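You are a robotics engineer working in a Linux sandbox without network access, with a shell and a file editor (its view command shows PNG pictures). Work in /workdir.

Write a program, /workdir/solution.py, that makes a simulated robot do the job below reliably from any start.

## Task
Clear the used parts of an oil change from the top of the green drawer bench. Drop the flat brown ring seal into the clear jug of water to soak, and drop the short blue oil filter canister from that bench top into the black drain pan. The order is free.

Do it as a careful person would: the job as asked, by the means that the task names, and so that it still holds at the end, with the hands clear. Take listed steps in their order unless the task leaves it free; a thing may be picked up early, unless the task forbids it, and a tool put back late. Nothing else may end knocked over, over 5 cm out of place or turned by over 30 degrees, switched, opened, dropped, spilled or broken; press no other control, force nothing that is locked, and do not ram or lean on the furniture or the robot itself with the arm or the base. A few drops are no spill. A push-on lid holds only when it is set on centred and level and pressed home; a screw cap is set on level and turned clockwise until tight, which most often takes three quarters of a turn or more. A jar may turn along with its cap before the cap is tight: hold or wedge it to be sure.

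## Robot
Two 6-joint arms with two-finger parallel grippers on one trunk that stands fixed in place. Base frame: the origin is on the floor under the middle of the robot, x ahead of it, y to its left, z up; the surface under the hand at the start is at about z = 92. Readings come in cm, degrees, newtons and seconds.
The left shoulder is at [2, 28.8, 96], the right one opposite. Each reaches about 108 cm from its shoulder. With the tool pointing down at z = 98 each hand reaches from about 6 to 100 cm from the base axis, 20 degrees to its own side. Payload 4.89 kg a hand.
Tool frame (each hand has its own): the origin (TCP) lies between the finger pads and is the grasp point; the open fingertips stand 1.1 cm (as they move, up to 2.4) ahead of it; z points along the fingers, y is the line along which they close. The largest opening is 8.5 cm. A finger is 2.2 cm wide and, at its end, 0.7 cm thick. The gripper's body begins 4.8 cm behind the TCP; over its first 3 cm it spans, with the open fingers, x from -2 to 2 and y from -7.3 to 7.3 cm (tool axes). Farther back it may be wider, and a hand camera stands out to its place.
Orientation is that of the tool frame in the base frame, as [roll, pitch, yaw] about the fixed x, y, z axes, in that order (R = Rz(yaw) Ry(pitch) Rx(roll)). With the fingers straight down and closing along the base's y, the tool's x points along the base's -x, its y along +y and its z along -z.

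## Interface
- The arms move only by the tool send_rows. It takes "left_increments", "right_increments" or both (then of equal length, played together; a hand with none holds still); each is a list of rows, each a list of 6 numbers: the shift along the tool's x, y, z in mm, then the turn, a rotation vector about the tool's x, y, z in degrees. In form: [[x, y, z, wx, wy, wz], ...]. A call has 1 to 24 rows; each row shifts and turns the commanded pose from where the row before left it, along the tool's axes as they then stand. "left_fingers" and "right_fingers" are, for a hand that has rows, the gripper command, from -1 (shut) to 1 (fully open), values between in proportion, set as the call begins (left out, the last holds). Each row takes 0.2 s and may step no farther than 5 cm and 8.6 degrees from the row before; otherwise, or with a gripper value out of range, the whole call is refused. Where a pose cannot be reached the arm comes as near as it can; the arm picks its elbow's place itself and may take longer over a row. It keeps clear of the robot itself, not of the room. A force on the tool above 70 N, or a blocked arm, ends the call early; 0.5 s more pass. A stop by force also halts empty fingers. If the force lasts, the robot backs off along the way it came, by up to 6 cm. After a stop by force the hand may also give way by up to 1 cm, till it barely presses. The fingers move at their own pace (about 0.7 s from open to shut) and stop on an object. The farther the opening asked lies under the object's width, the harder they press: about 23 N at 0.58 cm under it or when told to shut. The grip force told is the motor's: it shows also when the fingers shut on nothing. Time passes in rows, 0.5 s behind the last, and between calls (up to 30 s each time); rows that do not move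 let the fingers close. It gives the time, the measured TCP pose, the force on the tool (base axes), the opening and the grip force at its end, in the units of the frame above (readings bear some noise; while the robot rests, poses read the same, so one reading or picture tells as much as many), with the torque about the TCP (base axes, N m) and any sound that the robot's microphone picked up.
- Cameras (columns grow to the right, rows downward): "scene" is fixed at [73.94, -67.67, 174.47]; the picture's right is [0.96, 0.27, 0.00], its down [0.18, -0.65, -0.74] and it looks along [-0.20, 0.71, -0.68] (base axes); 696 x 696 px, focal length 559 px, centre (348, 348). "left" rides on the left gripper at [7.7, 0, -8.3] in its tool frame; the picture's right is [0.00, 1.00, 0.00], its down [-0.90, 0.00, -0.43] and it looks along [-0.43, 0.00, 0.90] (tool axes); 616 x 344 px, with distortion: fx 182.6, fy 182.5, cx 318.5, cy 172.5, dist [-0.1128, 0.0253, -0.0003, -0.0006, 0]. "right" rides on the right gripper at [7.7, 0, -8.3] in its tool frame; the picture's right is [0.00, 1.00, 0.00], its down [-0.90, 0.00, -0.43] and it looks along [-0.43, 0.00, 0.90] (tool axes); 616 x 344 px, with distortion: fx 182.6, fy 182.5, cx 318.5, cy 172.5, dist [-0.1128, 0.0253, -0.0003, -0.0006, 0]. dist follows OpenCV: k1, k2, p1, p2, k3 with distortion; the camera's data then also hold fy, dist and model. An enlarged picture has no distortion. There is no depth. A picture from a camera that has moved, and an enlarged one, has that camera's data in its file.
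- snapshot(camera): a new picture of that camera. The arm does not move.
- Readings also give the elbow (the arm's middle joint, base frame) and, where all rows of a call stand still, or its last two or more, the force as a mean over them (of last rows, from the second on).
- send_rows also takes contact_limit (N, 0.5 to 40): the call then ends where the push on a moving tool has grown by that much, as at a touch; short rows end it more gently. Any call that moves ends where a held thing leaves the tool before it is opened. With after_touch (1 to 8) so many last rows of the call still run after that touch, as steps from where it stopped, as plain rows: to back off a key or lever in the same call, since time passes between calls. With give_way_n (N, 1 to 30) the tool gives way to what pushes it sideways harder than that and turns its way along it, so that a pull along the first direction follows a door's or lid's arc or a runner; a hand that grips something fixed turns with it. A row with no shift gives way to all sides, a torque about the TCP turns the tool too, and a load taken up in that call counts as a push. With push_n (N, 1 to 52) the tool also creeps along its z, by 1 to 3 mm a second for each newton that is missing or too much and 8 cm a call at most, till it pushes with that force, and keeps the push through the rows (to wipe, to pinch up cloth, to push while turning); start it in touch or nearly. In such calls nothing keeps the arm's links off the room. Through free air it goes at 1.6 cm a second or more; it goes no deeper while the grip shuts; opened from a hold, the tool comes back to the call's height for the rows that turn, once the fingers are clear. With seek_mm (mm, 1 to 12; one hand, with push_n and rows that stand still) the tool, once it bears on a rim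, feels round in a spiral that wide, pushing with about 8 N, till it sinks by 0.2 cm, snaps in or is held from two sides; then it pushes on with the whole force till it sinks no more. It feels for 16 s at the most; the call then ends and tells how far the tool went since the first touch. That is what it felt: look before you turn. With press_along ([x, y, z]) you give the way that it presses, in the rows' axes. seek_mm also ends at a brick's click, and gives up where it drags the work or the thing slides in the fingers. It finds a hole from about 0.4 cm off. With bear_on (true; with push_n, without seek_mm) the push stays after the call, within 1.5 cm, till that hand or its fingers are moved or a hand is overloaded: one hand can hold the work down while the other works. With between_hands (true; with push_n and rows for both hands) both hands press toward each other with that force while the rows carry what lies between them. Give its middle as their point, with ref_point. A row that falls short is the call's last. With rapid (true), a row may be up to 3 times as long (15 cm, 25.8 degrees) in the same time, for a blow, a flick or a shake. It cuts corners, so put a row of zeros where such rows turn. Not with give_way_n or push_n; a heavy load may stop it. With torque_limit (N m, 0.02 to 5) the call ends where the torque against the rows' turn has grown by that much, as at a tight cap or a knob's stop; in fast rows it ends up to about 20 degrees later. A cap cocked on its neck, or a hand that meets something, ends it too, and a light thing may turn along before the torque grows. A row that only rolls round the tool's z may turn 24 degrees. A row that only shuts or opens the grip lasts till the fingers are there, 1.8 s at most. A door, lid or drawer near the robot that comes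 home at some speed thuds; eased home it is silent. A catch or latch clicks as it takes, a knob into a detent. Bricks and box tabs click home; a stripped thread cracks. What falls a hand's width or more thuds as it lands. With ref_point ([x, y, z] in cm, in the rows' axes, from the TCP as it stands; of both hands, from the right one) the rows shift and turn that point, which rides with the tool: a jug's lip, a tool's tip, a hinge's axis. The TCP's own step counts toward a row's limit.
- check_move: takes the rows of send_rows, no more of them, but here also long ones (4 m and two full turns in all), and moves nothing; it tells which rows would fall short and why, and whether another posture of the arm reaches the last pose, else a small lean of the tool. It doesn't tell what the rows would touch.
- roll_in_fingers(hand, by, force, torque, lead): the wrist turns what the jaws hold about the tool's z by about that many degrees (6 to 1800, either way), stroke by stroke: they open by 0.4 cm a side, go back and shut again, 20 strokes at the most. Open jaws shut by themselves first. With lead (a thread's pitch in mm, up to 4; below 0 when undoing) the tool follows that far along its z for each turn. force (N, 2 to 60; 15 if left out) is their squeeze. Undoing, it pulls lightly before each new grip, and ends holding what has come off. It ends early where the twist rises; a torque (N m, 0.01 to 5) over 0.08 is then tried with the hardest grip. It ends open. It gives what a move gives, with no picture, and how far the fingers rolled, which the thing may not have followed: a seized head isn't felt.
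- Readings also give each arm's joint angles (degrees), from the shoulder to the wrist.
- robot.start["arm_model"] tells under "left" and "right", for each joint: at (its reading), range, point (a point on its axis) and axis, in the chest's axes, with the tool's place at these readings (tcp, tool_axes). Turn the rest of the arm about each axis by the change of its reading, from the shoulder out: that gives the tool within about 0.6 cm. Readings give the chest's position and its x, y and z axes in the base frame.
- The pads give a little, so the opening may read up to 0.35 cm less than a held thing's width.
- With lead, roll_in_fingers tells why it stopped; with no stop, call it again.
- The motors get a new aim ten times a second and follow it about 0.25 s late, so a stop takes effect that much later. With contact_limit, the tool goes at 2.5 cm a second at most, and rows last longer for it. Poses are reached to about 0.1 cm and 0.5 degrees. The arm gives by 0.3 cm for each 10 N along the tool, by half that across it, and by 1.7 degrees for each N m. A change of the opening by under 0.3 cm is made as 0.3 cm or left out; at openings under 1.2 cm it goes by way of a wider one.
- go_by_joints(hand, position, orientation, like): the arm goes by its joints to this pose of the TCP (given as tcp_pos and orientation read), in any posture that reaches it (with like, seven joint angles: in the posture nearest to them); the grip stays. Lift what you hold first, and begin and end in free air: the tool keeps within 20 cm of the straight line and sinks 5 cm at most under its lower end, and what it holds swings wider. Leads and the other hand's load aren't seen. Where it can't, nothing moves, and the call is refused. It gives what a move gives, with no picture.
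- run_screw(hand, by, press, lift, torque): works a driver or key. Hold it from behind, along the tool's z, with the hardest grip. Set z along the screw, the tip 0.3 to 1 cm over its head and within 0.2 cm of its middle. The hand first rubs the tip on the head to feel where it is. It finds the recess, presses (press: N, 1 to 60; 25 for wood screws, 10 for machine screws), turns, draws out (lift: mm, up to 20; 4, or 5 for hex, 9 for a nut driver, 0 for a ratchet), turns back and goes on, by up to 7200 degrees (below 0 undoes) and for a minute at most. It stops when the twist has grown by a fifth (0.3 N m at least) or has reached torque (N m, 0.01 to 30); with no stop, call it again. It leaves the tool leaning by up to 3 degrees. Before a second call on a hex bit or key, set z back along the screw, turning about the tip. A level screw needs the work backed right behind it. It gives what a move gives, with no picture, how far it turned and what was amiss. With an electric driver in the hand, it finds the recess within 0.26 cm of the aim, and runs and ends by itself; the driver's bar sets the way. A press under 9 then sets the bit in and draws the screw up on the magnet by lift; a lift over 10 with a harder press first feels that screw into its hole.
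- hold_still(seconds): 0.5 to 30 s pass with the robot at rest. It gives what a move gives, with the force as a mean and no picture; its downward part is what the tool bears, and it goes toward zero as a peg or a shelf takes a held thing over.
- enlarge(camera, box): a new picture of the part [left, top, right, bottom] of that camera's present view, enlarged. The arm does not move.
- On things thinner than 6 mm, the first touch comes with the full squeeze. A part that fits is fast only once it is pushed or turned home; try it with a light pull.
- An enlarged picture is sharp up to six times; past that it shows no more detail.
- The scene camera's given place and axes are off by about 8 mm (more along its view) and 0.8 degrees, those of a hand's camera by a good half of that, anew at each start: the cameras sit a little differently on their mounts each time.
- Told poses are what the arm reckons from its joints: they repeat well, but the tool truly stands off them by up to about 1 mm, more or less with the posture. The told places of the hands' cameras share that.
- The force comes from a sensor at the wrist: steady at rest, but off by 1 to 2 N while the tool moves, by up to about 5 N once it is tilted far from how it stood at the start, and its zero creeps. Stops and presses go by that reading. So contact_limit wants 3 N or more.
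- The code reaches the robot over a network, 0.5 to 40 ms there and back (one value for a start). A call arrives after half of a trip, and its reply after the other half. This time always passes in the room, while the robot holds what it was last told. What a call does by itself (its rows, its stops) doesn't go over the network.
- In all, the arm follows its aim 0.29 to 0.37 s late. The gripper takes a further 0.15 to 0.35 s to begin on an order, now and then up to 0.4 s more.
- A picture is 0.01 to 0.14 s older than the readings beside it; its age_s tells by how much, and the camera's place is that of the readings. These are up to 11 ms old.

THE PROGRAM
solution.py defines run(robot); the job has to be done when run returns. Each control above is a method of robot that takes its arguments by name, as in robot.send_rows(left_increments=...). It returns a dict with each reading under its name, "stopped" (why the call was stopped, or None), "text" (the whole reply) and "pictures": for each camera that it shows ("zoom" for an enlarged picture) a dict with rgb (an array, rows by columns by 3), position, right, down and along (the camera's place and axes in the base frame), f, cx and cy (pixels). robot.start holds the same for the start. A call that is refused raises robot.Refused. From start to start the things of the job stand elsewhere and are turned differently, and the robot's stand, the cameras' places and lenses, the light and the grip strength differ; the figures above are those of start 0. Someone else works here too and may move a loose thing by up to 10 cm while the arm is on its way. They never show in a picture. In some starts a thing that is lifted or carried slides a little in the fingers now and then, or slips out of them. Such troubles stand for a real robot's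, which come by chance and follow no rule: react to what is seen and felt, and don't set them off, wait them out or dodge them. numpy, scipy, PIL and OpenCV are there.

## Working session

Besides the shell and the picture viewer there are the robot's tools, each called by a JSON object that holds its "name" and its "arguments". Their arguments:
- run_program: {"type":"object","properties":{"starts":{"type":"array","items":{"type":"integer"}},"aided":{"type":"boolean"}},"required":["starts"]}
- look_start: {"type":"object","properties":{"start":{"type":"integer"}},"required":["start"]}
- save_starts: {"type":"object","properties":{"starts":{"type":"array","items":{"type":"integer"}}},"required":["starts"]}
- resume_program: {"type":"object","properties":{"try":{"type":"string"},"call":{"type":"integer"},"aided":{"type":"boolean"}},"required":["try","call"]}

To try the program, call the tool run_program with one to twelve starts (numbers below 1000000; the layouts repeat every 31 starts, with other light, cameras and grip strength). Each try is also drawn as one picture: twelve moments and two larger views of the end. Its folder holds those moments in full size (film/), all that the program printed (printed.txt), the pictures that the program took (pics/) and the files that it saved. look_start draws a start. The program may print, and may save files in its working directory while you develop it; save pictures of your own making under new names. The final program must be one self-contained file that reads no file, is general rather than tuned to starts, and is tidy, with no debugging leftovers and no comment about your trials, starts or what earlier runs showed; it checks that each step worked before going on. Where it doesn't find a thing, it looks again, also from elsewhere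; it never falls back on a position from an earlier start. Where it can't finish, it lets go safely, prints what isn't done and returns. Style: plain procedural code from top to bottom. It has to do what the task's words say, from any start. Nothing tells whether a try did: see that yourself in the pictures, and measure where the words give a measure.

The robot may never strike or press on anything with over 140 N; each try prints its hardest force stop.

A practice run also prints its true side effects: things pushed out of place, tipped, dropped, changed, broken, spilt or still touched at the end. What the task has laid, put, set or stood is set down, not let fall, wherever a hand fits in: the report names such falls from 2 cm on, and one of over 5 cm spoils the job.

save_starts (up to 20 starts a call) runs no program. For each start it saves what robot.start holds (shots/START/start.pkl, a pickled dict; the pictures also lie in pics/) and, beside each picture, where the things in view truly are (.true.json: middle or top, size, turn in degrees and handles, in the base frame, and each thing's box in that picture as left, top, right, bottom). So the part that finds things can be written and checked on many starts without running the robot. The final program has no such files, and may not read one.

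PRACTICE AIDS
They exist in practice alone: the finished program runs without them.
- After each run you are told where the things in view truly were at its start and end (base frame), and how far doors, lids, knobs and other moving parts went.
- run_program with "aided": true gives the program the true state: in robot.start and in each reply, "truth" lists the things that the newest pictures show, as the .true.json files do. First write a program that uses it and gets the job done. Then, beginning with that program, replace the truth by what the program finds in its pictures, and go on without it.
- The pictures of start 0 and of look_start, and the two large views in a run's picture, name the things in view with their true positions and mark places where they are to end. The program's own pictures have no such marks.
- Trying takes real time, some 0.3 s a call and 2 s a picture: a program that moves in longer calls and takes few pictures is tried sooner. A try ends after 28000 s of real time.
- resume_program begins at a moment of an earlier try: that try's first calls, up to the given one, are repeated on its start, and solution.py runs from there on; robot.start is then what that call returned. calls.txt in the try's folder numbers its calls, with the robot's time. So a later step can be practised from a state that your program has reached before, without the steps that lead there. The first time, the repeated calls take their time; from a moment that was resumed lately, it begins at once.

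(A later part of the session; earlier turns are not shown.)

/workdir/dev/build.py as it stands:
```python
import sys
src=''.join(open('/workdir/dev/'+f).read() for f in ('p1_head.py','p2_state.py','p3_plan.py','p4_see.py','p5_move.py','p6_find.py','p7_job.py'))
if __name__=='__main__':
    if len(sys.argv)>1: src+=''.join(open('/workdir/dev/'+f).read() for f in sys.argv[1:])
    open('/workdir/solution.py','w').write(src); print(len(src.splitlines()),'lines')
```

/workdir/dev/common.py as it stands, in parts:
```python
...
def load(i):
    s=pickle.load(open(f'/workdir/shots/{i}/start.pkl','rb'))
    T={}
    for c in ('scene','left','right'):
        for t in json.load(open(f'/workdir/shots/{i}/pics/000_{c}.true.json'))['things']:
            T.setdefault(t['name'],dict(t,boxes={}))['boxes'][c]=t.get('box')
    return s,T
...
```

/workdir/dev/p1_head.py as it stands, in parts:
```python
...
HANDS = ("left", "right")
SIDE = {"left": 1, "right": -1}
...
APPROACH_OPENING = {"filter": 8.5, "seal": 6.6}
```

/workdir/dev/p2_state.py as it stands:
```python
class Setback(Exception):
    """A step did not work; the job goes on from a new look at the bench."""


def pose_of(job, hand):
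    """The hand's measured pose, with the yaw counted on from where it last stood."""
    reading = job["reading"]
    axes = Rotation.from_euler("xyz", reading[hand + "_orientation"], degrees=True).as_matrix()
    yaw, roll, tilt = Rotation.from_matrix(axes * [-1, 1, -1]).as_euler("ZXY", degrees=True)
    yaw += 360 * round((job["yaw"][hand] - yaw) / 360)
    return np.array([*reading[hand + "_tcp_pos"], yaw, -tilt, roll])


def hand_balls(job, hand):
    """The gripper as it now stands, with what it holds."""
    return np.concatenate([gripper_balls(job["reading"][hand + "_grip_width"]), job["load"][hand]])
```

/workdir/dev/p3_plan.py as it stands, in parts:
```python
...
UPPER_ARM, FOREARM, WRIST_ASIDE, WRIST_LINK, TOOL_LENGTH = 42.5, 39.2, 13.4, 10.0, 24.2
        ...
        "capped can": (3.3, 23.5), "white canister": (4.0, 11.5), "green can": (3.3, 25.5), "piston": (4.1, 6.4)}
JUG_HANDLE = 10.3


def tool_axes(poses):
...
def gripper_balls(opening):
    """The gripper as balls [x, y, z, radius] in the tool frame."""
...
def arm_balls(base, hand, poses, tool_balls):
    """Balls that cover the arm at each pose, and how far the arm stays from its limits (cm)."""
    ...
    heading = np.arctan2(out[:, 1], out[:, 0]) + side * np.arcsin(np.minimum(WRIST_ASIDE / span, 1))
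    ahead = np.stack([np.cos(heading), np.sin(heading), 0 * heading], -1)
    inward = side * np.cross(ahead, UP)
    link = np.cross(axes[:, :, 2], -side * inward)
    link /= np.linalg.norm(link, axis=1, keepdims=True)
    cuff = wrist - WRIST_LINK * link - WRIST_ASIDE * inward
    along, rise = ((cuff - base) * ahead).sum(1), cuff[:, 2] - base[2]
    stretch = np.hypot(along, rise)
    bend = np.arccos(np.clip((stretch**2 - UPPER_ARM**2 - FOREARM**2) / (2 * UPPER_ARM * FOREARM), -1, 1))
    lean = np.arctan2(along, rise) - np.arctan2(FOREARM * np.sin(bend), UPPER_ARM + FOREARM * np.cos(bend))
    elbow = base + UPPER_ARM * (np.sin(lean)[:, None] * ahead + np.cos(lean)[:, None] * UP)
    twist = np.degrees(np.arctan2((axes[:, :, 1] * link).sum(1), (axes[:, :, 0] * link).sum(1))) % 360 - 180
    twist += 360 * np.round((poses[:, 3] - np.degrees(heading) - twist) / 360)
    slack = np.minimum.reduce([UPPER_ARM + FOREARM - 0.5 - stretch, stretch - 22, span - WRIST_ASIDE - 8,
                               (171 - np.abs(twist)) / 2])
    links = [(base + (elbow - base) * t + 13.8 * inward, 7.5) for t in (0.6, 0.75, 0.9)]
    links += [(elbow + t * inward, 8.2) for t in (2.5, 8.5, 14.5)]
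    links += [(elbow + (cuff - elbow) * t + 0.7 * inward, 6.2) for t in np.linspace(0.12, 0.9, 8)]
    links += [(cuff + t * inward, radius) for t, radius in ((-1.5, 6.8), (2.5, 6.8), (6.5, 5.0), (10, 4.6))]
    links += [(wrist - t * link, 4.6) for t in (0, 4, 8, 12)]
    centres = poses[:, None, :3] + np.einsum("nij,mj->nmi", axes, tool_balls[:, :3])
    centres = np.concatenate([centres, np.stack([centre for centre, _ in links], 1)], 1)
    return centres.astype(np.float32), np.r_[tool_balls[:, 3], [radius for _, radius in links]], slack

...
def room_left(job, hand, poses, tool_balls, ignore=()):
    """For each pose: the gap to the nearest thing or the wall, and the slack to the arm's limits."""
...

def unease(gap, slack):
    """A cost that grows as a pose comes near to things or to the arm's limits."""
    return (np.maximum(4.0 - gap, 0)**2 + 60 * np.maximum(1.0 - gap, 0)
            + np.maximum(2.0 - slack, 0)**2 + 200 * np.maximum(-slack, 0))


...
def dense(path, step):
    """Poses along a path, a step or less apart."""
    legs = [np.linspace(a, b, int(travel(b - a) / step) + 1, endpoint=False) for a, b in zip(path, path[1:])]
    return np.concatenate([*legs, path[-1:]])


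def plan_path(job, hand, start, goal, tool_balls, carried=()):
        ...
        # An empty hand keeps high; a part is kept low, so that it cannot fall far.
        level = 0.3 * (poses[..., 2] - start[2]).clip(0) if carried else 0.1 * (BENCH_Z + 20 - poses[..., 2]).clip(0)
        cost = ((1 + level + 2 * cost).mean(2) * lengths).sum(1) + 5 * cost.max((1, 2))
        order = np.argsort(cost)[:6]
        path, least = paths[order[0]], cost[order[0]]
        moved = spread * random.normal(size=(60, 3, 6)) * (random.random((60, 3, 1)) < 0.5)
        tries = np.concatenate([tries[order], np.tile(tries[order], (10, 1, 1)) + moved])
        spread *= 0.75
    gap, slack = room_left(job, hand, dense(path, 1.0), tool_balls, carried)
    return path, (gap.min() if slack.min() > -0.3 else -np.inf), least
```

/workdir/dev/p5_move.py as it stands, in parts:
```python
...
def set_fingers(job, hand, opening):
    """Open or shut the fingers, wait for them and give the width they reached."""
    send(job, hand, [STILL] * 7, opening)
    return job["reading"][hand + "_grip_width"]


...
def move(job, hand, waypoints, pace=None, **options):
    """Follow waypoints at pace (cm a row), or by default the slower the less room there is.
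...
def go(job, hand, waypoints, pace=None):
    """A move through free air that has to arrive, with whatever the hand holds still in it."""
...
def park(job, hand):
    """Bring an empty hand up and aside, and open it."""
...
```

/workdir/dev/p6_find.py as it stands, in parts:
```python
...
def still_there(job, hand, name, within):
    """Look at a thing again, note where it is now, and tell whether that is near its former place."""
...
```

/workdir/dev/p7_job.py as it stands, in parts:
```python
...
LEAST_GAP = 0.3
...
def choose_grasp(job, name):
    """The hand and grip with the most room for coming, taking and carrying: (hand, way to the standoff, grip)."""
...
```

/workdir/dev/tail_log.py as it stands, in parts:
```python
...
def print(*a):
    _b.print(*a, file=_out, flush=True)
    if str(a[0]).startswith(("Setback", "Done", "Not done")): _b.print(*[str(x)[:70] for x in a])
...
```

```bash
cd /workdir/dev; cat p7_job.py; cat tail_log.py
```

```text
# ---------------------------------------------------------------- choosing how to take and leave a part

YAWS = np.arange(-260, 261, 10)
LEAST_GAP = 0.3
UNFIT = 150
PAN_FLOOR = 0.5


def grip_table(name, fit):
    """The grips [height, yaw, tilt, roll, slant of the way in] that suit a part, and how far each figure may stray."""
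    if name == "seal":
        choices, spread = ([0.1], YAWS, range(-40, 41, 10), [0]), [0, 5, 0, 0, 0]
    elif fit["lie"] is None:
        choices, spread = ([6.2, 7.0, 7.6], YAWS, range(-70, 71, 5), [0]), [0.5, 7, 6, 0, 25]
    else:
        choices = [4.2], fit["lie"] + np.arange(-360, 360, 180), range(-30, 31, 10), range(-30, 31, 15)
        spread = [0, 0, 6, 8, 10]
    return np.array([[*grip, grip[2]] for grip in product(*choices)], float), np.array(spread)


def rate_grips(job, hand, name, grips, backs):
    """For each grip: the poses at these distances back along its way in, and a cost.

    The cost favours room, and after that plain, deep grips from above, unlike any that met something.
    """
    count, balls = len(grips), gripper_balls(APPROACH_OPENING[name])
    poses = np.c_[job["things"][name]["at"] + grips[:, :1] * UP, grips[:, 1:4]]
    if name == "seal":
        tips = np.c_[0.5 * np.sign(grips[:, 2]), np.zeros(count), np.full(count, tip_ahead(4.0))]
        poses[:, :3] -= np.einsum("nij,nj->ni", tool_axes(poses), tips)
    way_in = tool_axes(np.c_[poses[:, :4], grips[:, 4], poses[:, 5]])[:, :, 2]
    lines = poses[:, None] - np.array(backs)[:, None] * np.c_[way_in, np.zeros((count, 3))][:, None]
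    cost = unease(*room_left(job, hand, lines.reshape(-1, 6), balls, [name])).reshape(count, -1)
    cost = cost.max(1) + cost.mean(1)
    if backs[-1] > 0:
        cost += 0.3 * unease(*room_left(job, hand, lines[:, -1], balls))
    cost += sum(5.0 * (travel(poses - pose) < 6) for pose in job["bumped"])
    cost += (0.3 if name == "seal" else 0.04) * np.abs(grips[:, 2:4]).sum(1) + 0.005 * np.abs(grips[:, 1])
    return lines, cost + 0.6 * grips[:, 0] + 0.02 * np.abs(grips[:, 4] - grips[:, 2])


def good_grips(job, hand, name):
    """A few unlike grips for this hand, each improved by trial: (cost, poses from the grip back to the standoff)."""
    table, spread = grip_table(name, job["things"][name])
    cost, random = rate_grips(job, hand, name, table, [0])[1], np.random.default_rng(0)
    for _ in range(6):
        if cost.min() > 3 * UNFIT:
            return
        grip = table[cost.argmin()]
        cost[(np.abs(table[:, 1:4] - grip[1:4]) < [25, 17, 17]).all(1)] = np.inf
        for scale in (1.3, 1, 0.6, 0.3):
            grips = np.r_[[grip], grip + scale * spread * random.normal(size=(70, 5))].clip(table.min(0), table.max(0))
            grips[:, 4] = grips[:, 4].clip(grips[:, 2] - 45, grips[:, 2] + 45)
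            lines, costs = rate_grips(job, hand, name, grips, np.linspace(0, 8.5, 5))
            grip = grips[costs.argmin()]
        yield costs.min(), lines[costs.argmin()]


def choose_lift(job, hand, name, grasp, balls):
    """The pose to which a part is first lifted, leaning away from what stands close."""
    poses = np.array([grasp + [x, y, 2, 0, 0, 0] for x, y in product((0, -1.2, 1.2), repeat=2)])
    return poses[np.argmin(unease(*room_left(job, hand, poses, balls, [name])) + 2 * travel(poses - grasp))]


def load_balls(job, name, grasp):
    """The part as balls in the frame of the tool that takes it at this pose."""
    fit = job["things"][name]
    points = (solid(name, fit["lie"])[::4] + fit["at"] - grasp[:3]) @ tool_axes(grasp)
    return np.c_[points, np.full(len(points), 0.3)]


def choose_release(job, hand, name, grasp, load, aside=False):
    """Where to let a part go, in its vessel or aside on the bench: (cost, pose above the place, pose at it)."""
    vessel, pan = job["things"][VESSEL[name]]["at"], job["things"].get("pan")
    angles = grasp[4:]
    if aside:
        spots = [np.array(spot) for spot in product(range(42, 75, 6), range(-24, 25, 6))]
        places = [(*spot, grasp[2], 0.1 * apart(spot, grasp)) for spot in spots
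                  if inside_bench(job, spot) > 10 and (pan is None or apart(spot, pan["at"]) > 18)]
        top = grasp[2] + 9
    elif name == "seal":
        places, angles, top = [(*vessel[:2], BENCH_Z + 13.8, 0)], (0, 0), BENCH_Z + 21
    else:
        offsets = [(0, 0)] + [(3.5 * np.cos(turn), 3.5 * np.sin(turn)) for turn in np.arange(8) * np.pi / 4]
        places = [(*(vessel[:2] + offset), grasp[2] + PAN_FLOOR + fall, 4 * fall + 0.3 * np.hypot(*offset))
                  for offset in offsets for fall in (0, 2.5)]
        top = grasp[2] + BULK["pan"][1] + 4
    table = np.array([[*place, yaw, *angles, cost] for *place, cost in places for yaw in YAWS[::2]])
    poses, above = table[:, :6], np.c_[table[:, :2], np.full(len(table), top), table[:, 3:6]]
    balls = np.concatenate([gripper_balls(APPROACH_OPENING[name]), load])
    cost = (table[:, 6] + 0.02 * np.abs(poses[:, 3] - grasp[3])
            + unease(*room_left(job, hand, above, balls, [name]))
            + unease(*room_left(job, hand, poses, balls, [name] + ["jug"] * (name == "seal" and not aside))))
    return cost.min(), above[cost.argmin()], poses[cost.argmin()]


def cost_of(choice):
    return choice[0]


def choose_grasp(job, name):
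    """The hand and grip with the most room for coming, taking and carrying: (hand, way to the standoff, grip)."""
    balls, choices, plans = gripper_balls(APPROACH_OPENING[name]), [], []
    for hand in HANDS:
        for coming, line in good_grips(job, hand, name):
            load = load_balls(job, name, line[0])
            leaving, above, _ = choose_release(job, hand, name, line[0], load)
            if leaving > UNFIT:
                leaving, above, _ = choose_release(job, hand, name, line[0], load, aside=True)
                leaving += UNFIT
            choices.append((coming + leaving, hand, line, np.r_[balls, load], above))
    for cost, hand, line, laden, above in sorted(choices, key=cost_of):
        path, gap, effort = plan_path(job, hand, pose_of(job, hand), line[-1], balls)
        lifted = choose_lift(job, hand, name, line[0], laden)
        _, carry_gap, carry_effort = plan_path(job, hand, lifted, above, laden, [name])
        if min(gap, carry_gap, *room_left(job, hand, line, balls, [name])[0]) > LEAST_GAP:
            plans.append((cost + 0.03 * (effort + carry_effort), hand, path, line[0]))
            if len(plans) == 4:
                break
    if not plans:
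        raise Setback(f"there is no room for a hand at the {name}")
    return min(plans, key=cost_of)[1:]


# ---------------------------------------------------------------- the job

def take(job, name):
    """Pick a part up; gives the hand that holds it."""
    for _ in range(4):
        hand, path, grasp = choose_grasp(job, name)
        park(job, HANDS[1 - HANDS.index(hand)])
        planned = job["things"][name]["at"]
        set_fingers(job, hand, APPROACH_OPENING[name])
        go(job, hand, path[1:])
        if still_there(job, hand, name, 1.5):
            break
    else:
        raise Setback(f"the {name} is not found twice at the same place")
    shift = np.r_[job["things"][name]["at"] - planned, 0, 0, 0]
    standoff, grasp = path[-1] + shift, grasp + shift
    try:
        if move(job, hand, [standoff, raised(grasp, 0.5 * (name == "seal"))], 0.5, contact_limit=5):
            job["bumped"].append(grasp)
            raise Setback(f"the hand met something on its way onto the {name}")
        if not still_there(job, hand, name, 1.0):
            raise Setback(f"the {name} is not between the fingers")
        if name == "seal":
            if not move(job, hand, [raised(grasp, -1.5)], 0.12, contact_limit=4):
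                raise Setback("the fingers did not feel the bench")
            closing_drop = tip_ahead(3.8) - tip_ahead(APPROACH_OPENING[name])
            move(job, hand, [raised(pose_of(job, hand), closing_drop + 0.1)], 0.3)
        grasp = pose_of(job, hand)
        if not GRIP_WIDTHS[name][0] < set_fingers(job, hand, 0) < GRIP_WIDTHS[name][1]:
            raise Setback(f"the fingers missed the {name}")
    except Setback:
        set_fingers(job, hand, APPROACH_OPENING[name])
        move(job, hand, [standoff], 0.8)
        raise
    job["held"][hand], job["load"][hand], job["grasp"] = name, load_balls(job, name, grasp), grasp
    go(job, hand, [choose_lift(job, hand, name, grasp, hand_balls(job, hand))], 0.5)
    return hand


def leave(job, hand, aside=False):
    """Carry what a hand holds to its vessel, or aside to a free spot, lower it and let it go."""
    name = job["held"][hand]
    into_jug = name == "seal" and not aside
    for _ in range(4):
        cost, above, place = choose_release(job, hand, name, job["grasp"], job["load"][hand], aside)
        path, gap, _ = plan_path(job, hand, pose_of(job, hand), above, hand_balls(job, hand), [name])
        if cost > UNFIT or gap < 0:
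            raise Setback(f"the {hand} hand has no free way with the {name}")
        go(job, hand, path[1:])
        if not aside and not still_there(job, hand, VESSEL[name], 3.0):
            continue
        if into_jug:
            above[:2] = place[:2] = job["things"]["jug"]["at"][:2]
        check_hold(job, hand, move(job, hand, [above, raised(place, -0.6)], 0.45, contact_limit=4))
        low_enough = pose_of(job, hand)[2] < place[2] + (1 if into_jug else 5)
        if low_enough and (not into_jug or still_there(job, hand, "jug", 1.5)):
            set_fingers(job, hand, OPEN if name == "filter" else 5.5)
            forget_load(job, hand)
            go(job, hand, [above], 1.0)
            return
        go(job, hand, [above], 1.0)
    raise Setback(f"the {name} could not be lowered into place")


def clear_hands(job):
    """Set down what a hand still holds, and park both hands."""
    for hand in HANDS:
        if job["held"][hand]:
            try:
                leave(job, hand, aside=True)
            except Setback as setback:
                print("Setback:", setback)
        if job["held"][hand]:
            here = pose_of(job, hand)
            move(job, hand, [raised(here, job["grasp"][2] - here[2])], 0.45, contact_limit=4)
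            set_fingers(job, hand, APPROACH_OPENING[job["held"][hand]])
            forget_load(job, hand)
        park(job, hand)


def run(robot):
    start = robot.start
    job = {"robot": robot, "reading": start, "things": {}, "clutter": [], "bumped": [], "camera error": {}, "pad offsets": {},
           "wall": (np.array([1.0, 0.0]), 200.0), "yaw": dict.fromkeys(HANDS, 0.0), "held": dict.fromkeys(HANDS),
           "load": dict.fromkeys(HANDS, np.zeros((0, 4))),
           "base": {hand: np.add(start["chest position"], start["arm_model"][hand]["point"][0]) for hand in HANDS}}
    for hand in HANDS:
        job["pad offsets"][hand] = [pad_offset(dict(start["pictures"][hand], pose=pose_of(job, hand)))]
    tries, waiting = dict.fromkeys(VESSEL, 0), list(VESSEL)
    for number in range(40):
        try:
            clear_hands(job)
            survey(job, number)
            waiting = [name for name in VESSEL if not delivered(job, name)]
            name = min(waiting, key=tries.get, default=None)
            if name is None or tries[name] >= 15:
                break
            missing = [needed for needed in (name, "pan", "jug") if needed not in job["things"]]
            tries[name] += 4 if missing else 1
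            if missing:
                raise Setback(f"the {missing[0]} is not in sight")
            leave(job, take(job, name))
        except (Setback, robot.Refused) as setback:
            print("Setback:", setback)
    clear_hands(job)
    for name in VESSEL:
        print(f"Not done: the {name} is not seen in the {VESSEL[name]}." if name in waiting
              else f"Done: the {name} is in the {VESSEL[name]}.")


# ---- development logging
import pickle as _pk, time as _time
np.set_printoptions(precision=2, suppress=True, linewidth=200)
_LOG = []
_out = open("dev.txt", "w")
import builtins as _b
def print(*a):
    _b.print(*a, file=_out, flush=True)
    if str(a[0]).startswith(("Setback", "Done", "Not done")): _b.print(*[str(x)[:70] for x in a])
def _wrap(name):
    def deco(after):
        f = globals()[name]
        def g(*a, **k):
            try:
                r = f(*a, **k)
            except Setback as e:
                after(e, *a, **k); raise
            after(r, *a, **k); return r
        globals()[name] = g
    return deco
def _fit(f): return "%s lie %s s%.2f q%.2f" % (f["at"][:2], f["lie"], f.get("score", 0), f.get("share", 0))
_truth = {}
@_wrap("shoot")
def _(r, job, camera, aim=None):
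    _LOG.append(dict(shots=r, time=job["reading"]["time"], things={k: dict(v) for k, v in job["things"].items()}, err=dict(job["camera error"])))
@_wrap("survey")
def _(r, job, number):
    if r: return
    print("SURVEY", len(_LOG), "t=%.0f" % job["reading"]["time"], "wall %.1f" % job["wall"][1], {h: v.round(2).tolist() for h, v in job["camera error"].items()})
    for n, f in job["things"].items(): print("   ", n, _fit(f))
    print("    clutter", [(n[:3], *f["at"][:2].round(1).tolist(), round(float(f["score"]), 2)) for n, f in job["clutter"]])
@_wrap("look_again")
def _(r, job, hand, name, *a, **k):
    print("LOOK", len(_LOG), hand, name, r if r is None else "moved %.2f %s" % (apart(r["at"], job["things"][name]["at"]), _fit(r)))
@_wrap("choose_grasp")
def _(r, job, name):
    if not isinstance(r, Exception):
        b = gripper_balls(APPROACH_OPENING[name])
        print("GRASP", name, r[0], r[2], "standoff", r[1][-1][:3], "gap %.1f" % room_left(job, r[0], np.linspace(r[1][-1], r[2], 6), b, [name])[0].min())
@_wrap("move")
def _(r, job, hand, waypoints, *a, **k):
    R = job["reading"]
    if r or k or job["held"][hand]:
        print("  move t=%.1f" % R["time"], hand, pose_of(job, hand), "off", (pose_of(job, hand) - waypoints[-1])[:3], "w", R[hand + "_grip_width"], "F", R[hand + "_contact_force"], r or "")
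@_wrap("set_fingers")
def _(r, job, hand, opening):
    print("  fingers", hand, opening, "->", r, "force", job["reading"][hand + "_grip_force"], job["reading"][hand + "_contact_force"])
_send = send
def send(job, hand, rows, opening=None, **options):
    r = _send(job, hand, rows, opening, **options)
    for line in job["reading"]["text"].splitlines():
        if "sound" in line.lower() or "heard" in line.lower(): print("  SOUND t=%.1f" % job["reading"]["time"], line)
    return r
_run = run
def run(robot):
    try:
        _run(robot)
    finally:
        _pk.dump(_LOG, open("log.pkl", "wb"))
```

```bash
cd /workdir/dev; cat t_chk.py; echo ------; cat tail_probe.py; echo -----; cat t_plan.py; ls ../runs | tail -20
```

```text
from t_plan import *
import glob
np.set_printoptions(precision=0,suppress=True,linewidth=200)
C=[c for f in glob.glob('../runs/017*/checks.pkl') for c in pickle.load(open(f,'rb'))]
base={'left':np.array([6,42,96.]),'right':np.array([6,-42,96.])}
bad=[c for c in C if 'every row' not in c[3]]; print(len(C),len(bad))
B=gripper_balls(8.5); nb=len(B)
def selfgap(hand,poses):
    c,r,sl=arm_balls(base[hand],hand,poses,B)
    T=c[:,:11]; A=c[:,nb+6:nb+16]
    return (np.linalg.norm(T[:,:,None]-A[:,None],axis=3)-r[:11,None]-r[nb+6:nb+16]).min((1,2))
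for hand,poses,sl,t in bad[:45]:
    m=re.search(r'rows? (\d+)',t); k=int(m[1])
    print(hand[0],poses[k],'sl %.1f self %.1f'%(sl[k],selfgap(hand,poses)[k]),t[:150].replace('\n',' / '))
g=np.array([selfgap(c[0],c[1]).min() for c in C if 'every row' in c[3]]); print(np.sort(g)[:20].round(1).tolist())
------

def run(robot):
    import pickle
    start = robot.start
    job = {"robot": robot, "reading": start, "things": {}, "clutter": [],
           "wall": (np.array([1.0, 0.0]), 202.9), "yaw": dict.fromkeys(HANDS, 0.0), "held": dict.fromkeys(HANDS),
           "load": dict.fromkeys(HANDS, np.zeros((0, 4))),
           "base": {hand: np.add(start["chest position"], start["arm_model"][hand]["point"][0]) for hand in HANDS}}
    park(job, "left"); park(job, "right")
    rng = np.random.default_rng(int(abs(start["left_tcp_pos"][0]) * 100)); out = []; B = gripper_balls(8.5)
    while len(out) < 260:
        hand = HANDS[len(out) % 2]
        p = np.array([rng.uniform(30, 102), rng.uniform(-55, 60), rng.uniform(95, 114), rng.uniform(-230, 230), rng.choice([-1, 1]) * rng.uniform(15, 72), 0])
        a = pose_of(job, hand)
        mid = np.r_[(a[:3] + p[:3]) / 2, p[3], 0, 0]
        poses = np.r_[np.linspace(a, mid, 8, endpoint=False), np.linspace(mid, p, 14)]
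        c, r, sl = arm_balls(job["base"][hand], hand, poses, B)
        if sl.min() < 0 or (c[-1, :, 2] - r).min() < 90: continue
        rep = robot.check_move(**{hand + "_increments": rows_through(poses)})
        out.append((hand, poses, sl, rep["text"]))
    pickle.dump(out, open("checks.pkl", "wb")); print(out[0][3][:300], list(rep))
-----
import pickle,time,sys,build,re
exec(build.src)
Ws=pickle.load(open('worlds.pkl','rb'))
def mkjob(W):
    F=lambda p:{'at':np.r_[p,92.],'lie':None}
    rd={}
    for h in HANDS: rd.update({h+'_tcp_pos':[30,60*SIDE[h],132],h+'_orientation':[180,0,180],h+'_grip_width':8.5})
    return dict(bumped=[],reading=rd,base={'left':np.array([6,42,96.]),'right':np.array([6,-42,96.])},yaw={'left':0,'right':0},load={h:np.zeros((0,4)) for h in HANDS},held=dict.fromkeys(HANDS),
      wall=(np.array([1.,0]),W['back']),bench=np.array([[W['back'],-60],[W['back'],63],[W['back']-70,63],[W['back']-70,-60]],np.float32),
      things={n:F(W[n]) for n in ('filter','seal','pan','jug')},
      clutter=[('bottle',F(W['bottle'])),('capped can',F(W['wcan'])),('green can',F(W['gcan'])),('white canister',F(W['wfilter']))]+[('piston',F(p)) for p in W['pistons']])
def report(job,name):
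    t=time.process_time()
    try: hand,path,g=choose_grasp(job,name)
    except Setback as e: return str(e)
    t=time.process_time()-t
    B=gripper_balls(APPROACH_OPENING[name]); load=load_balls(job,name,g)
    c,ab,pl=choose_release(job,hand,name,g,load)
    g1,s1=room_left(job,hand,dense(path,1),B); g2,s2=room_left(job,hand,np.linspace(path[-1],g,8),B,[name])
    if c>UNFIT: return '%s relay'%hand
    p2,g3,_=plan_path(job,hand,choose_lift(job,hand,name,g,np.r_[B,load]),ab,np.r_[B,load],[name])
    return '%s h%.1f yaw%4d tilt%3d | gaps %.1f %.1f %.1f sl %.1f | rel c%4.1f yaw%4d fall %.1f maxz %2.0f t%.1f'%(hand[0],g[2]-92,g[3],g[4],g1.min(),g2.min(),g3,s2.min(),c,pl[3],pl[2]-g[2],p2[:,2].max()-g[2],t)
if __name__=='__main__':
  for i in range(int(sys.argv[1]),31,2):
    job=mkjob(Ws[i]); a=report(job,'filter'); job['things']['filter']['at']=job['things']['pan']['at']
    print('%2d'%i,a,'||',report(job,'seal')[:48],flush=True)
012_start86
012_start92
013_start66
013_start69
013_start71
013_start72
013_start74
013_start77
013_start79
013_start87
013_start88
013_start90
013_start91
013_start95
014_start74
015_start74
016_start12
017_start12
017_start13
017_start14
```

```bash
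cd /workdir/dev; export OMP_NUM_THREADS=1; python3 t_chk.py | cut -c1-260
```

```text
780 34
l [  55.  -24.  111. -167.  -62.    0.] sl 11.2 self 0.8 left hand would fall short: row 20, 21 (row 20: the arm would meet the robot's body; short by 0.5 cm and 1.0 degrees; no clear posture reaches the las
r [ 35.  28. 109.  48.  41.   0.] sl 23.9 self 3.7 right hand would fall short: row 16, 17, 18, 19, 20, 21 (row 16: the arm would meet the other arm; short by 2.0 cm and 2.0 degrees; no clear posture r
r [ 31.  12. 113. -16.  20.   0.] sl 20.4 self 3.5 right hand would fall short: row 17, 18, 19, 20, 21 (row 17: the arm would meet the other arm; short by 1.1 cm and 1.0 degrees; no clear posture reach
l [  45.  -21.  104. -166.  -62.    0.] sl 19.0 self 0.5 left hand would fall short: row 21 (row 21: the arm would meet the robot's body; short by 2.9 cm and 4.0 degrees; no clear posture reaches the last po
r [ 43.  15. 110. 145. -50.   0.] sl 13.9 self 0.6 right hand would fall short: row 20, 21 (row 20: the arm would meet the other arm; short by 2.5 cm and 3.0 degrees; no clear posture reaches the last 
l [ 37. -28. 107.  44.  16.   0.] sl 5.1 self 3.6 left hand would fall short: row 20, 21 (row 20: the arm would meet the other arm; short by 3.0 cm and 1.0 degrees; another posture of the arm reaches 
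l [  36.  -21.  117. -191.  -31.    0.] sl 16.3 self 3.3 left hand would fall short: row 16, 17, 18, 19, 20, 21 (row 16: the arm would meet the other arm; short by 2.6 cm and 3.0 degrees; no clear posture re
l [ 34. -19. 110. -17.  32.   0.] sl 23.9 self 3.3 left hand would fall short: row 15, 16, 17, 18, 19, 20, 21 (row 15: the arm would meet the other arm; short by 3.6 cm and 4.0 degrees; no clear postur
r [ 33.  10. 106. 171. -49.   0.] sl 28.0 self 1.6 right hand would fall short: row 20, 21 (row 20: the arm would meet the other arm; short by 3.3 cm and 4.0 degrees; another posture of the arm reaches
l [  34.  -14.  113. -154.  -28.    0.] sl 16.5 self 3.1 left hand would fall short: row 17, 18, 19, 20, 21 (row 17: the arm would meet the other arm; short by 3.4 cm and 3.0 degrees; no clear posture reache
r [ 40.  16. 113.  13.  52.   0.] sl 28.0 self 2.5 right hand would fall short: row 20, 21 (row 20: the arm would meet the other arm; short by 1.2 cm and 2.0 degrees; no clear posture reaches the last 
l [  35.   -9.  109. -155.  -32.    0.] sl 23.6 self 2.8 left hand would fall short: row 21 (row 21: the arm would meet the other arm; short by 2.8 cm and 2.0 degrees; no clear posture reaches the last pose 
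r [ 89. -46. 108. -76.  63.   0.] sl 9.8 self 0.5 right hand would fall short: row 21 (row 21: the arm would meet the robot's body; short by 2.6 cm and 5.0 degrees; no clear posture reaches the last p
l [  41.   -6.  110. -141.  -62.    0.] sl 20.7 self -1.6 left hand would fall short: row 20, 21 (row 20: the arm would meet the other arm; short by 2.6 cm and 5.0 degrees; no clear posture reaches the last p
r [ 35. -11. 114. 146. -67.   0.] sl 21.8 self -0.0 right hand would fall short: row 21 (row 21: the arm would meet the robot's body; short by 0.5 cm and 1.0 degrees; no clear posture reaches the last p
l [ 35. -22. 114. -23.  35.   0.] sl 20.7 self 3.4 left hand would fall short: row 15, 16, 17, 18, 19, 20, 21 (row 15: the arm would meet the other arm; short by 3.1 cm and 4.0 degrees; no clear postur
r [ 31.   6.  98. -61.  50.   0.] sl 16.3 self 1.1 right hand would fall short: row 20, 21 (row 20: the arm would meet the other arm; short by 1.3 cm and 2.0 degrees; no clear posture reaches the last 
r [ 94. -30. 108. 114. -61.   0.] sl 3.2 self 0.6 right hand would fall short: row 20, 21 (row 20: the arm would meet the robot's body; short by 1.8 cm and 3.0 degrees; no clear posture reaches the la
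r [ 59. -53.  98.  85. -65.   0.] sl 24.7 self 0.1 right hand would fall short: row 20, 21 (row 20: the arm would meet the robot's body; short by 1.1 cm and 3.0 degrees; no clear posture reaches the la
r [ 37. -23. 105. -44.  63.   0.] sl 9.5 self 0.3 right hand would fall short: row 21 (row 21: the arm would meet the robot's body; short by 1.8 cm and 5.0 degrees; no clear posture reaches the last p
l [ 43. -10. 117.  17.  47.   0.] sl 21.1 self 1.8 left hand would fall short: row 17, 18, 19, 20, 21 (row 17: the arm would meet the other arm; short by 0.5 cm and 1.0 degrees; no clear posture reache
r [ 48.  -8. 102. 135. -65.   0.] sl 25.1 self 0.1 right hand would fall short: row 21 (row 21: the arm would meet the robot's body; short by 1.8 cm and 4.0 degrees; no clear posture reaches the last p
l [ 32.  51.  98. 147. -43.   0.] sl 0.2 self 2.5 left hand would fall short: row 21 (row 21: the arm would meet the robot's body; short by 0.9 cm and 2.0 degrees; no clear posture reaches the last po
l [  70.   20.  104. -120.  -63.    0.] sl 22.1 self 0.3 left hand would fall short: row 20, 21 (row 20: the arm would meet the robot's body; short by 2.4 cm and 5.0 degrees; no clear posture reaches the las
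r [ 93. -53.  99.  88. -66.   0.] sl 2.8 self 0.0 right hand would fall short: row 20, 21 (row 20: the arm would meet the robot's body; short by 2.3 cm and 4.0 degrees; no clear posture reaches the la
r [ 78. -35. 112. 103. -63.   0.] sl 14.2 self 0.3 right hand would fall short: row 21 (row 21: the arm would meet the robot's body; short by 1.0 cm and 2.0 degrees; no clear posture reaches the last p
l [  30.   -2.  104. -122.  -36.    0.] sl 24.0 self 1.7 left hand would fall short: row 15, 16, 17, 18, 19, 20, 21 (row 15: the arm would meet the other arm; short by 2.1 cm and 3.0 degrees; no clear postur
r [ 85. -35.  99. 111. -62.   0.] sl 14.6 self 0.5 right hand would fall short: row 20, 21 (row 20: the arm would meet the robot's body; short by 2.6 cm and 5.0 degrees; no clear posture reaches the la
l [  50.    5.   97. -137.  -66.    0.] sl 26.8 self 0.1 left hand would fall short: row 21 (row 21: the arm would meet the robot's body; short by 2.3 cm and 4.0 degrees; no clear posture reaches the last po
l [ 43.  12. 101.  33.  61.   0.] sl 14.9 self 0.5 left hand would fall short: row 20, 21 (row 20: the arm would meet the robot's body; short by 1.9 cm and 4.0 degrees; no clear posture reaches the las
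l [ 31. -14. 107.  55.  18.   0.] sl 16.5 self 3.6 left hand would fall short: row 16, 17, 18, 19, 20, 21 (row 16: the arm would meet the other arm; short by 1.1 cm and 1.0 degrees; no clear posture re
l [ 45. -28. 103.   7.  58.   0.] sl 14.7 self 1.1 left hand would fall short: row 19, 20, 21 (row 19: the arm would meet the other arm; short by 3.4 cm and 5.0 degrees; no clear posture reaches the la
l [  91.    1.  112. -143.  -70.    0.] sl 1.4 self 0.5 left hand would fall short: row 21 (row 21: the arm would meet the robot's body; short by 3.5 cm and 6.0 degrees; no clear posture reaches the last po
l [ 33. -26. 101. -34.  24.   0.] sl 21.5 self 3.8 left hand would fall short: row 18, 19, 20, 21 (row 18: the arm would meet the other arm; short by 2.7 cm and 2.0 degrees; no clear posture reaches th
[-4.0, -3.6, -3.4, -2.7, -2.6, -2.5, -2.3, -2.0, -1.8, -1.7, -1.6, -1.4, -1.1, -0.9, -0.8, -0.7, -0.7, -0.6, -0.4, -0.3]
```

```bash
cd /workdir/dev; export OMP_NUM_THREADS=1; cat > t_chk2.py <<'E'
from t_plan import *
import glob
np.set_printoptions(precision=1,suppress=True,linewidth=200)
C=[c for f in glob.glob('../runs/017*/checks.pkl') for c in pickle.load(open(f,'rb'))]
base={'left':np.array([6,42,96.]),'right':np.array([6,-42,96.])}
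B=gripper_balls(8.5); nb=len(B)
def other(hand):
    o=HANDS[1-HANDS.index(hand)]
    c,r,_=arm_balls(base[o],o,np.array([[30,60*SIDE[o],132,0,0,0.]]),B)
    return c[0],r
def feats(hand,poses):
    c,r,sl=arm_balls(base[hand],hand,poses,B)
    oc,orr=other(hand)
    g=(np.linalg.norm(c[:,:,None]-oc,axis=3)-r[:,None]-orr).min((1,2))
    o=HANDS[1-HANDS.index(hand)]
    tube=(np.hypot(c[...,0]-base[o][0],c[...,1]-base[o][1])-r).min(1)
    return g,tube
bad=[];good=[]
for hand,poses,sl,t in C:
    g,tube=feats(hand,poses)
    if 'other arm' in t:
        k=int(re.search(r'rows? (\d+)',t)[1]); bad.append((g[k-1],g[k],tube[k-1],tube[k]))
    elif 'every row' in t: good.append((g.min(),tube.min()))
print(np.array(bad)); good=np.array(good); print(np.sort(good[:,0])[:20]); print(np.sort(good[:,1])[:20])
print(other('left')[0][nb:nb+8])
E
python3 t_chk2.py
```

```text
[[ 2.7  1.3 25.8 23.3]
 [ 2.6 -0.5 30.8 27.2]
 [ 2.4  0.6 23.5 20.6]
 [ 2.5  2.6 23.6 22.5]
 [ 1.4 -1.6 27.3 23.6]
 [ 1.2 -1.9 29.7 26.1]
 [ 1.6 -0.5 27.9 24.7]
 [ 0.7 -1.4 27.1 23.3]
 [ 2.9  1.1 31.8 29. ]
 [ 1.5 -0.5 29.9 26.9]
 [ 0.6 -1.2 25.2 22.2]
 [ 1.6 -1.8 28.9 25.8]
 [-1.6 -3.3 22.4 19. ]
 [ 4.   1.3 31.5 27.8]
 [ 3.5  0.6 30.6 25.9]
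 [ 3.   1.3 27.5 24.6]
 [-2.5 -2.5 18.6 15.6]
 [ 2.4  0.3 25.  22.9]]
[-2.  -0.2  0.6  0.8  1.1  1.4  2.   3.2  3.3  3.8  3.8  4.1  4.3  4.8  4.9  5.6  5.8  5.8  5.9  6.2]
[17.7 18.2 19.6 20.3 20.4 20.5 20.7 22.3 22.6 22.6 23.6 23.7 23.9 23.9 24.3 25.  25.4 25.9 26.4 26.5]
[[ 14.  -27.1 119.6]
 [ 12.9 -24.9 125.4]
 [ 11.8 -22.7 131.3]
 [  0.9 -26.3 135.3]
 [  6.3 -23.6 135.3]
 [ 11.7 -20.9 135.3]
 [  1.1 -30.7 137.8]
 [  2.8 -34.  140.1]]
```

```bash
cd /workdir/dev; export OMP_NUM_THREADS=1; python3 - <<'E'
import re
s=open('p3_plan.py').read()
old='''    slack = np.minimum.reduce([UPPER_ARM + FOREARM - 0.5 - stretch, stretch - 22, span - WRIST_ASIDE - 8,
                               (171 - np.abs(twist)) / 2])
'''
new='''    other_arm = np.linalg.norm(np.stack([poses[:, :3], wrist, cuff])[..., :2] - base[:2] * [1, -1], axis=2).min(0)
    own_forearm = 60 * (0.84 + (axes[:, :, 2] * inward).sum(1))
    slack = np.minimum.reduce([UPPER_ARM + FOREARM - 0.5 - stretch, stretch - 22, span - WRIST_ASIDE - 8,
                               (171 - np.abs(twist)) / 2, other_arm - 38, own_forearm])
'''
assert old in s
s=s.replace(old,new)
old='''    bend = np.arccos(np.clip((stretch**2 - UPPER_ARM**2 - FOREARM**2) / (2 * UPPER_ARM * FOREARM), -1, 1))
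'''
new='''    # Near full stretch the elbow sinks fast, so it is reckoned for a slightly longer reach.
    bend = np.arccos(np.clip(((stretch + 0.5)**2 - UPPER_ARM**2 - FOREARM**2) / (2 * UPPER_ARM * FOREARM), -1, 1))
'''
assert old in s
s=s.replace(old,new)
open('p3_plan.py','w').write(s)
E
cat > t_chk3.py <<'E'
from t_plan import *
import glob
np.set_printoptions(precision=1,suppress=True,linewidth=200)
C=[c for f in glob.glob('../runs/017*/checks.pkl') for c in pickle.load(open(f,'rb'))]
base={'left':np.array([6,42,96.]),'right':np.array([6,-42,96.])}
B=gripper_balls(8.5)
bad=[];good=[]
for hand,poses,sl,t in C:
    s=arm_balls(base[hand],hand,poses,B)[2]
    if 'every row' in t: good.append(s.min())
    else:
        k=int(re.search(r'rows? (\d+)',t)[1]); bad.append((s[k-1],s[k]))
print(np.array(bad).T); good=np.array(good); print((good<0).mean(), np.sort(good)[:60])
E
python3 t_chk3.py; (python3 t_plan.py 0 > o0 &  python3 t_plan.py 1 > o1; wait; sort -n o0 o1)
```

```text
[[ -5.1  -4.2  -2.  -11.3  -8.1  -8.4  -5.6  -3.3  -4.8  -5.4  -1.1  -2.4   0.7  -6.2  -2.5  -3.8  -9.2   1.7  -1.6  -0.2  -0.6  -1.7   0.4  -0.1  -1.9  -0.5  -1.4   1.1  -1.9   1.3  -4.4 -13.1
    0.9  -6.5]
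 [ -6.8  -6.3  -5.5 -13.9 -10.8 -10.   -9.2  -6.9  -7.9  -9.   -3.9  -5.4  -1.9  -9.   -4.8  -7.3 -12.5  -1.2  -4.1  -2.9  -4.1  -4.1   0.1  -2.9  -4.5  -3.   -5.9  -1.8  -4.2  -1.8  -7.9 -15.8
   -1.5  -9.4]]
0.0777479892761394 [-14.5 -13.8 -12.9 -12.4 -11.9 -11.8 -11.7 -11.   -8.8  -8.6  -8.4  -8.2  -8.   -7.5  -7.5  -7.1  -6.9  -6.6  -6.5  -5.8  -5.8  -5.7  -5.   -4.8  -4.7  -4.5  -4.3  -4.3  -3.7  -3.7  -3.5  -3.4  -3.4
  -3.2  -3.2  -3.2  -3.1  -3.1  -2.7  -2.7  -2.7  -2.4  -2.3  -2.2  -2.   -2.   -1.9  -1.5  -1.5  -1.4  -1.4  -1.4  -1.4  -1.3  -1.   -0.5  -0.2  -0.    0.    0. ]
 0 l h7.6 yaw 109 tilt -8 | gaps 3.2 0.9 1.2 sl 0.3 | rel c 1.1 yaw 120 fall 0.5 maxz 13 t2.9 || l h2.4 yaw   0 tilt  0 | gaps 12.1 3.6 3.7 sl 22
 1 r h7.6 yaw  28 tilt  6 | gaps 3.3 1.1 1.5 sl 1.3 | rel c 0.8 yaw  20 fall 0.5 maxz 12 t2.2 || r h2.4 yaw   0 tilt  0 | gaps 6.6 3.6 3.3 sl 23.
 2 r h6.2 yaw-150 tilt-42 | gaps 3.7 1.3 1.2 sl 1.6 | rel c 4.7 yaw-140 fall 0.5 maxz 12 t2.1 || l h2.3 yaw   7 tilt 30 | gaps 7.6 3.4 2.8 sl 12.
 3 r h6.2 yaw   0 tilt  0 | gaps 4.2 8.1 3.8 sl 13.0 | rel c 0.6 yaw   0 fall 0.5 maxz 12 t2.1 || l h2.4 yaw  29 tilt  0 | gaps 3.8 3.4 3.4 sl 21.
 4 r h6.9 yaw -36 tilt 22 | gaps 4.4 4.0 3.3 sl 2.0 | rel c 0.7 yaw -40 fall 0.5 maxz 13 t1.9 || r h2.4 yaw  71 tilt  0 | gaps 3.6 2.2 2.7 sl 23.
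 5 r h6.2 yaw   0 tilt 20 | gaps 3.9 3.9 3.9 sl 1.9 | rel c 1.0 yaw   0 fall 0.5 maxz 12 t2.1 || l h2.4 yaw  15 tilt  0 | gaps 12.1 3.6 3.8 sl 22
 6 l h6.2 yaw   0 tilt  0 | gaps 4.2 5.9 3.8 sl 26.7 | rel c 0.6 yaw   0 fall 0.5 maxz 12 t2.1 || l h2.4 yaw -11 tilt  0 | gaps 3.9 3.6 3.2 sl 20.
 7 r h7.5 yaw 173 tilt-34 | gaps 4.5 3.8 3.6 sl 1.9 | rel c 0.9 yaw 180 fall 0.5 maxz 13 t2.1 || l h2.4 yaw   0 tilt  0 | gaps 9.4 3.6 3.8 sl 19.
 8 r h6.2 yaw   0 tilt  0 | gaps 4.2 4.7 3.8 sl 16.1 | rel c 0.6 yaw   0 fall 0.5 maxz 12 t2.1 || l h2.4 yaw   0 tilt  0 | gaps 8.4 3.6 3.3 sl 11.
 9 r h7.0 yaw 189 tilt-32 | gaps 4.3 3.7 2.6 sl 1.9 | rel c 1.2 yaw 180 fall 0.5 maxz 14 t2.2 || l h2.4 yaw   0 tilt  0 | gaps 11.3 3.6 3.6 sl 17
10 r h6.4 yaw  21 tilt 25 | gaps 3.9 3.2 3.1 sl 4.1 | rel c 3.0 yaw  20 fall 0.5 maxz 12 t2.0 || l h2.4 yaw  17 tilt  0 | gaps 3.9 3.6 3.8 sl 13.
11 r h6.2 yaw   0 tilt  0 | gaps 4.2 8.0 3.5 sl 4.3 | rel c 0.6 yaw   0 fall 0.5 maxz 12 t2.4 || l h2.4 yaw   0 tilt  0 | gaps 4.8 3.6 3.3 sl 23.
12 r h6.4 yaw-144 tilt-32 | gaps 3.9 3.5 3.1 sl 1.2 | rel c 2.3 yaw-140 fall 0.5 maxz 12 t2.1 || l h2.4 yaw  56 tilt 20 | gaps 4.1 3.5 3.2 sl 23.
13 l h6.2 yaw   0 tilt  0 | gaps 4.2 4.6 3.8 sl 18.2 | rel c 0.6 yaw   0 fall 0.5 maxz 12 t2.2 || l h2.4 yaw   0 tilt  0 | gaps 8.8 3.6 3.5 sl 21.
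14 r h6.2 yaw   0 tilt  0 | gaps 4.2 5.0 3.9 sl 2.8 | rel c 0.6 yaw   0 fall 0.5 maxz 12 t2.4 || l h2.4 yaw   0 tilt  0 | gaps 12.1 3.6 3.5 sl 12
15 r h6.5 yaw  64 tilt 20 | gaps 4.1 3.9 3.2 sl 13.8 | rel c 0.8 yaw  60 fall 0.5 maxz 12 t2.1 || l h2.4 yaw   0 tilt  0 | gaps 8.4 3.6 3.7 sl 17.
16 r h6.2 yaw  18 tilt  6 | gaps 4.1 5.1 3.9 sl 2.0 | rel c 0.7 yaw  20 fall 0.5 maxz 12 t2.3 || l h2.4 yaw   0 tilt  0 | gaps 12.1 3.6 3.7 sl 18
17 r h6.2 yaw  20 tilt 10 | gaps 4.1 3.4 3.5 sl 13.4 | rel c 0.6 yaw  20 fall 0.5 maxz 12 t2.4 || l h2.4 yaw  -4 tilt 10 | gaps 4.8 3.5 3.5 sl 8.6
18 l h6.2 yaw   0 tilt  0 | gaps 4.2 4.8 3.9 sl 18.5 | rel c 0.6 yaw   0 fall 0.5 maxz 12 t2.2 || l h2.4 yaw   0 tilt  0 | gaps 11.6 3.6 3.5 sl 25
19 l h6.2 yaw-140 tilt-47 | gaps 3.6 2.6 3.0 sl 2.3 | rel c 6.1 yaw-140 fall 0.5 maxz 13 t2.1 || l h2.4 yaw   0 tilt  0 | gaps 7.4 3.6 3.3 sl 10.
20 r h7.4 yaw   1 tilt 28 | gaps 4.7 3.2 2.3 sl 4.7 | rel c 2.1 yaw   0 fall 0.5 maxz 13 t2.1 || l h2.4 yaw   0 tilt  0 | gaps 12.1 3.6 3.8 sl 6.
21 r h7.2 yaw 179 tilt-33 | gaps 4.4 3.7 3.5 sl 1.6 | rel c 1.2 yaw 160 fall 0.5 maxz 15 t2.0 || l h2.4 yaw   0 tilt  0 | gaps 9.1 3.6 3.2 sl 11.
22 r h6.2 yaw-115 tilt-27 | gaps 3.7 3.7 3.0 sl 1.9 | rel c 1.8 yaw-120 fall 0.5 maxz 14 t2.2 || l h2.4 yaw  65 tilt 20 | gaps 4.3 3.0 3.2 sl 20.
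23 r h6.2 yaw  36 tilt  7 | gaps 4.1 6.4 3.8 sl 1.9 | rel c 0.7 yaw  40 fall 0.5 maxz 12 t2.4 || l h2.4 yaw  64 tilt 20 | gaps 4.1 2.1 3.2 sl 10.
24 r h7.0 yaw  63 tilt 54 | gaps 1.3 1.0 1.6 sl 0.3 | rel c16.9 yaw  60 fall 3.0 maxz 14 t2.0 || l h2.4 yaw   0 tilt  0 | gaps 12.1 3.6 3.8 sl 7.
25 r h6.2 yaw   0 tilt  0 | gaps 4.2 8.1 3.8 sl 4.7 | rel c 0.6 yaw   0 fall 0.5 maxz 12 t2.4 || r h2.4 yaw   0 tilt  0 | gaps 9.9 3.6 3.2 sl 18.
26 r h6.2 yaw   0 tilt 20 | gaps 3.9 4.1 3.4 sl 4.1 | rel c 1.0 yaw   0 fall 0.5 maxz 12 t2.0 || r h2.4 yaw  25 tilt  0 | gaps 3.5 3.1 3.2 sl 26.
27 l h6.2 yaw  -7 tilt  7 | gaps 4.1 8.0 3.9 sl 2.2 | rel c 0.8 yaw   0 fall 0.5 maxz 12 t2.1 || l h2.4 yaw  38 tilt  0 | gaps 6.2 3.6 3.7 sl 25.
28 r h6.2 yaw  55 tilt 18 | gaps 3.9 3.3 3.3 sl 3.0 | rel c 1.0 yaw  60 fall 0.5 maxz 12 t2.4 || l h2.4 yaw  26 tilt  0 | gaps 4.3 3.6 3.4 sl 20.
29 l h6.2 yaw  -4 tilt 24 | gaps 3.8 3.6 3.3 sl 24.6 | rel c 3.2 yaw   0 fall 0.5 maxz 12 t2.1 || l h2.4 yaw  66 tilt 20 | gaps 4.4 3.5 3.2 sl 19.
30 r h6.2 yaw  22 tilt  9 | gaps 4.1 4.1 3.9 sl 2.2 | rel c 0.7 yaw  20 fall 0.5 maxz 12 t2.4 || l h2.4 yaw   0 tilt  0 | gaps 12.1 3.6 3.2 sl 10
```

```bash
cd /workdir/dev; python3 - <<'E'
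s=open('p7_job.py').read()
old=s[s.index('def take(job, name):'):s.index('    try:\n        if move(job, hand, [standoff, raised')]
new='''def come_near(job, name):
    """Bring an open hand before a part and aim it by a close look: (hand, standoff, grip)."""
    for _ in range(4):
        hand, path, grasp = choose_grasp(job, name)
        park(job, HANDS[1 - HANDS.index(hand)])
        planned = job["things"][name]["at"]
        set_fingers(job, hand, APPROACH_OPENING[name])
        try:
            go(job, hand, path[1:])
        except Setback:
            job["bumped"].append(grasp)
            raise
        if still_there(job, hand, name, 1.5):
            line = np.linspace(path[-1], grasp, 6) + np.r_[job["things"][name]["at"] - planned, 0, 0, 0]
            gap, slack = room_left(job, hand, line, hand_balls(job, hand), [name])
            if gap.min() > LEAST_GAP and slack.min() > LEAST_SLACK:
                return hand, line[0], line[-1]
    raise Setback(f"no hand could be aimed at the {name}")


def take(job, name):
    """Pick a part up; gives the hand that holds it."""
    hand, standoff, grasp = come_near(job, name)
'''
s=s.replace(old,new)
s=s.replace('LEAST_GAP = 0.3\n','')
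open('p7_job.py','w').write(s)
s=open('p3_plan.py').read()
s=s.replace("JUG_HANDLE = 10.3\n","JUG_HANDLE = 10.3\nLEAST_GAP, LEAST_SLACK = 0.3, -0.3\n").replace("slack.min() > -0.3","slack.min() > LEAST_SLACK")
open('p3_plan.py','w').write(s)
E
ls ../runs/013_start74 ../runs/013_start74/pics | head -40; cat ../runs/013_start74/printed.txt; grep -n "slack" p7_job.py
```

```text
../runs/013_start74:
calls.txt
dev.txt
film
film.png
log.pkl
pics
printed.txt
solution.py

../runs/013_start74/pics:
000_left.json
000_left.png
000_right.json
000_right.png
000_scene.json
000_scene.png
005_left.json
005_left.png
008_left.json
008_left.png
010_left.json
010_left.png
014_right.json
014_right.png
017_right.json
017_right.png
019_right.json
019_right.png
022_scene.json
022_scene.png
024_left.json
024_left.png
025_zoom.json
025_zoom.png
033_right.json
033_right.png
034_zoom.json
034_zoom.png
035_scene.json
Setback: the hand met something on its way onto the filter
Setback: the hand met something on its way onto the filter
Setback: the hand met something on its way onto the filter
Setback: the hand met something on its way onto the filter
Setback: the hand met something on its way onto the filter
Setback: the hand met something on its way onto the filter
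Done: the filter is in the pan.
Done: the seal is in the jug.
142:            gap, slack = room_left(job, hand, line, hand_balls(job, hand), [name])
143:            if gap.min() > LEAST_GAP and slack.min() > LEAST_SLACK:
```

```bash
cd /workdir/dev; python3 - <<'E'
s=open('p7_job.py').read()
old='''        if min(gap, carry_gap, *room_left(job, hand, line, balls, [name])[0]) > LEAST_GAP:
'''
new='''        if min(gap, carry_gap, least_gap(job, hand, line, balls, [name])) > LEAST_GAP:
'''
assert old in s; s=s.replace(old,new)
old='''            gap, slack = room_left(job, hand, line, hand_balls(job, hand), [name])
            if gap.min() > LEAST_GAP and slack.min() > LEAST_SLACK:
'''
new='''            if least_gap(job, hand, line, hand_balls(job, hand), [name]) > LEAST_GAP:
'''
assert old in s; s=s.replace(old,new)
s=s.replace('UNFIT = 150\n','LEAST_GAP = 0.3\nUNFIT = 150\n')
open('p7_job.py','w').write(s)
s=open('p3_plan.py').read()
s=s.replace("LEAST_GAP, LEAST_SLACK = 0.3, -0.3\n","")
old='''    gap, slack = room_left(job, hand, dense(path, 1.0), tool_balls, carried)
    return path, (gap.min() if slack.min() > LEAST_SLACK else -np.inf), least
'''
new='''    return path, least_gap(job, hand, dense(path, 1.0), tool_balls, carried), least
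'''
assert old in s; s=s.replace(old,new)
old='''def unease(gap, slack):'''
new='''def least_gap(job, hand, poses, tool_balls, ignore=()):
    """The smallest gap at any of these poses; minus infinity if the arm cannot take one of them."""
    gap, slack = room_left(job, hand, poses, tool_balls, ignore)
    return gap.min() if slack.min() > -0.3 else -np.inf


def unease(gap, slack):'''
s=s.replace(old,new)
open('p3_plan.py','w').write(s)
E
python3 build.py tail_log.py; python3 -c "import ast;ast.parse(open('/workdir/solution.py').read())"
```

```text
980 lines
```

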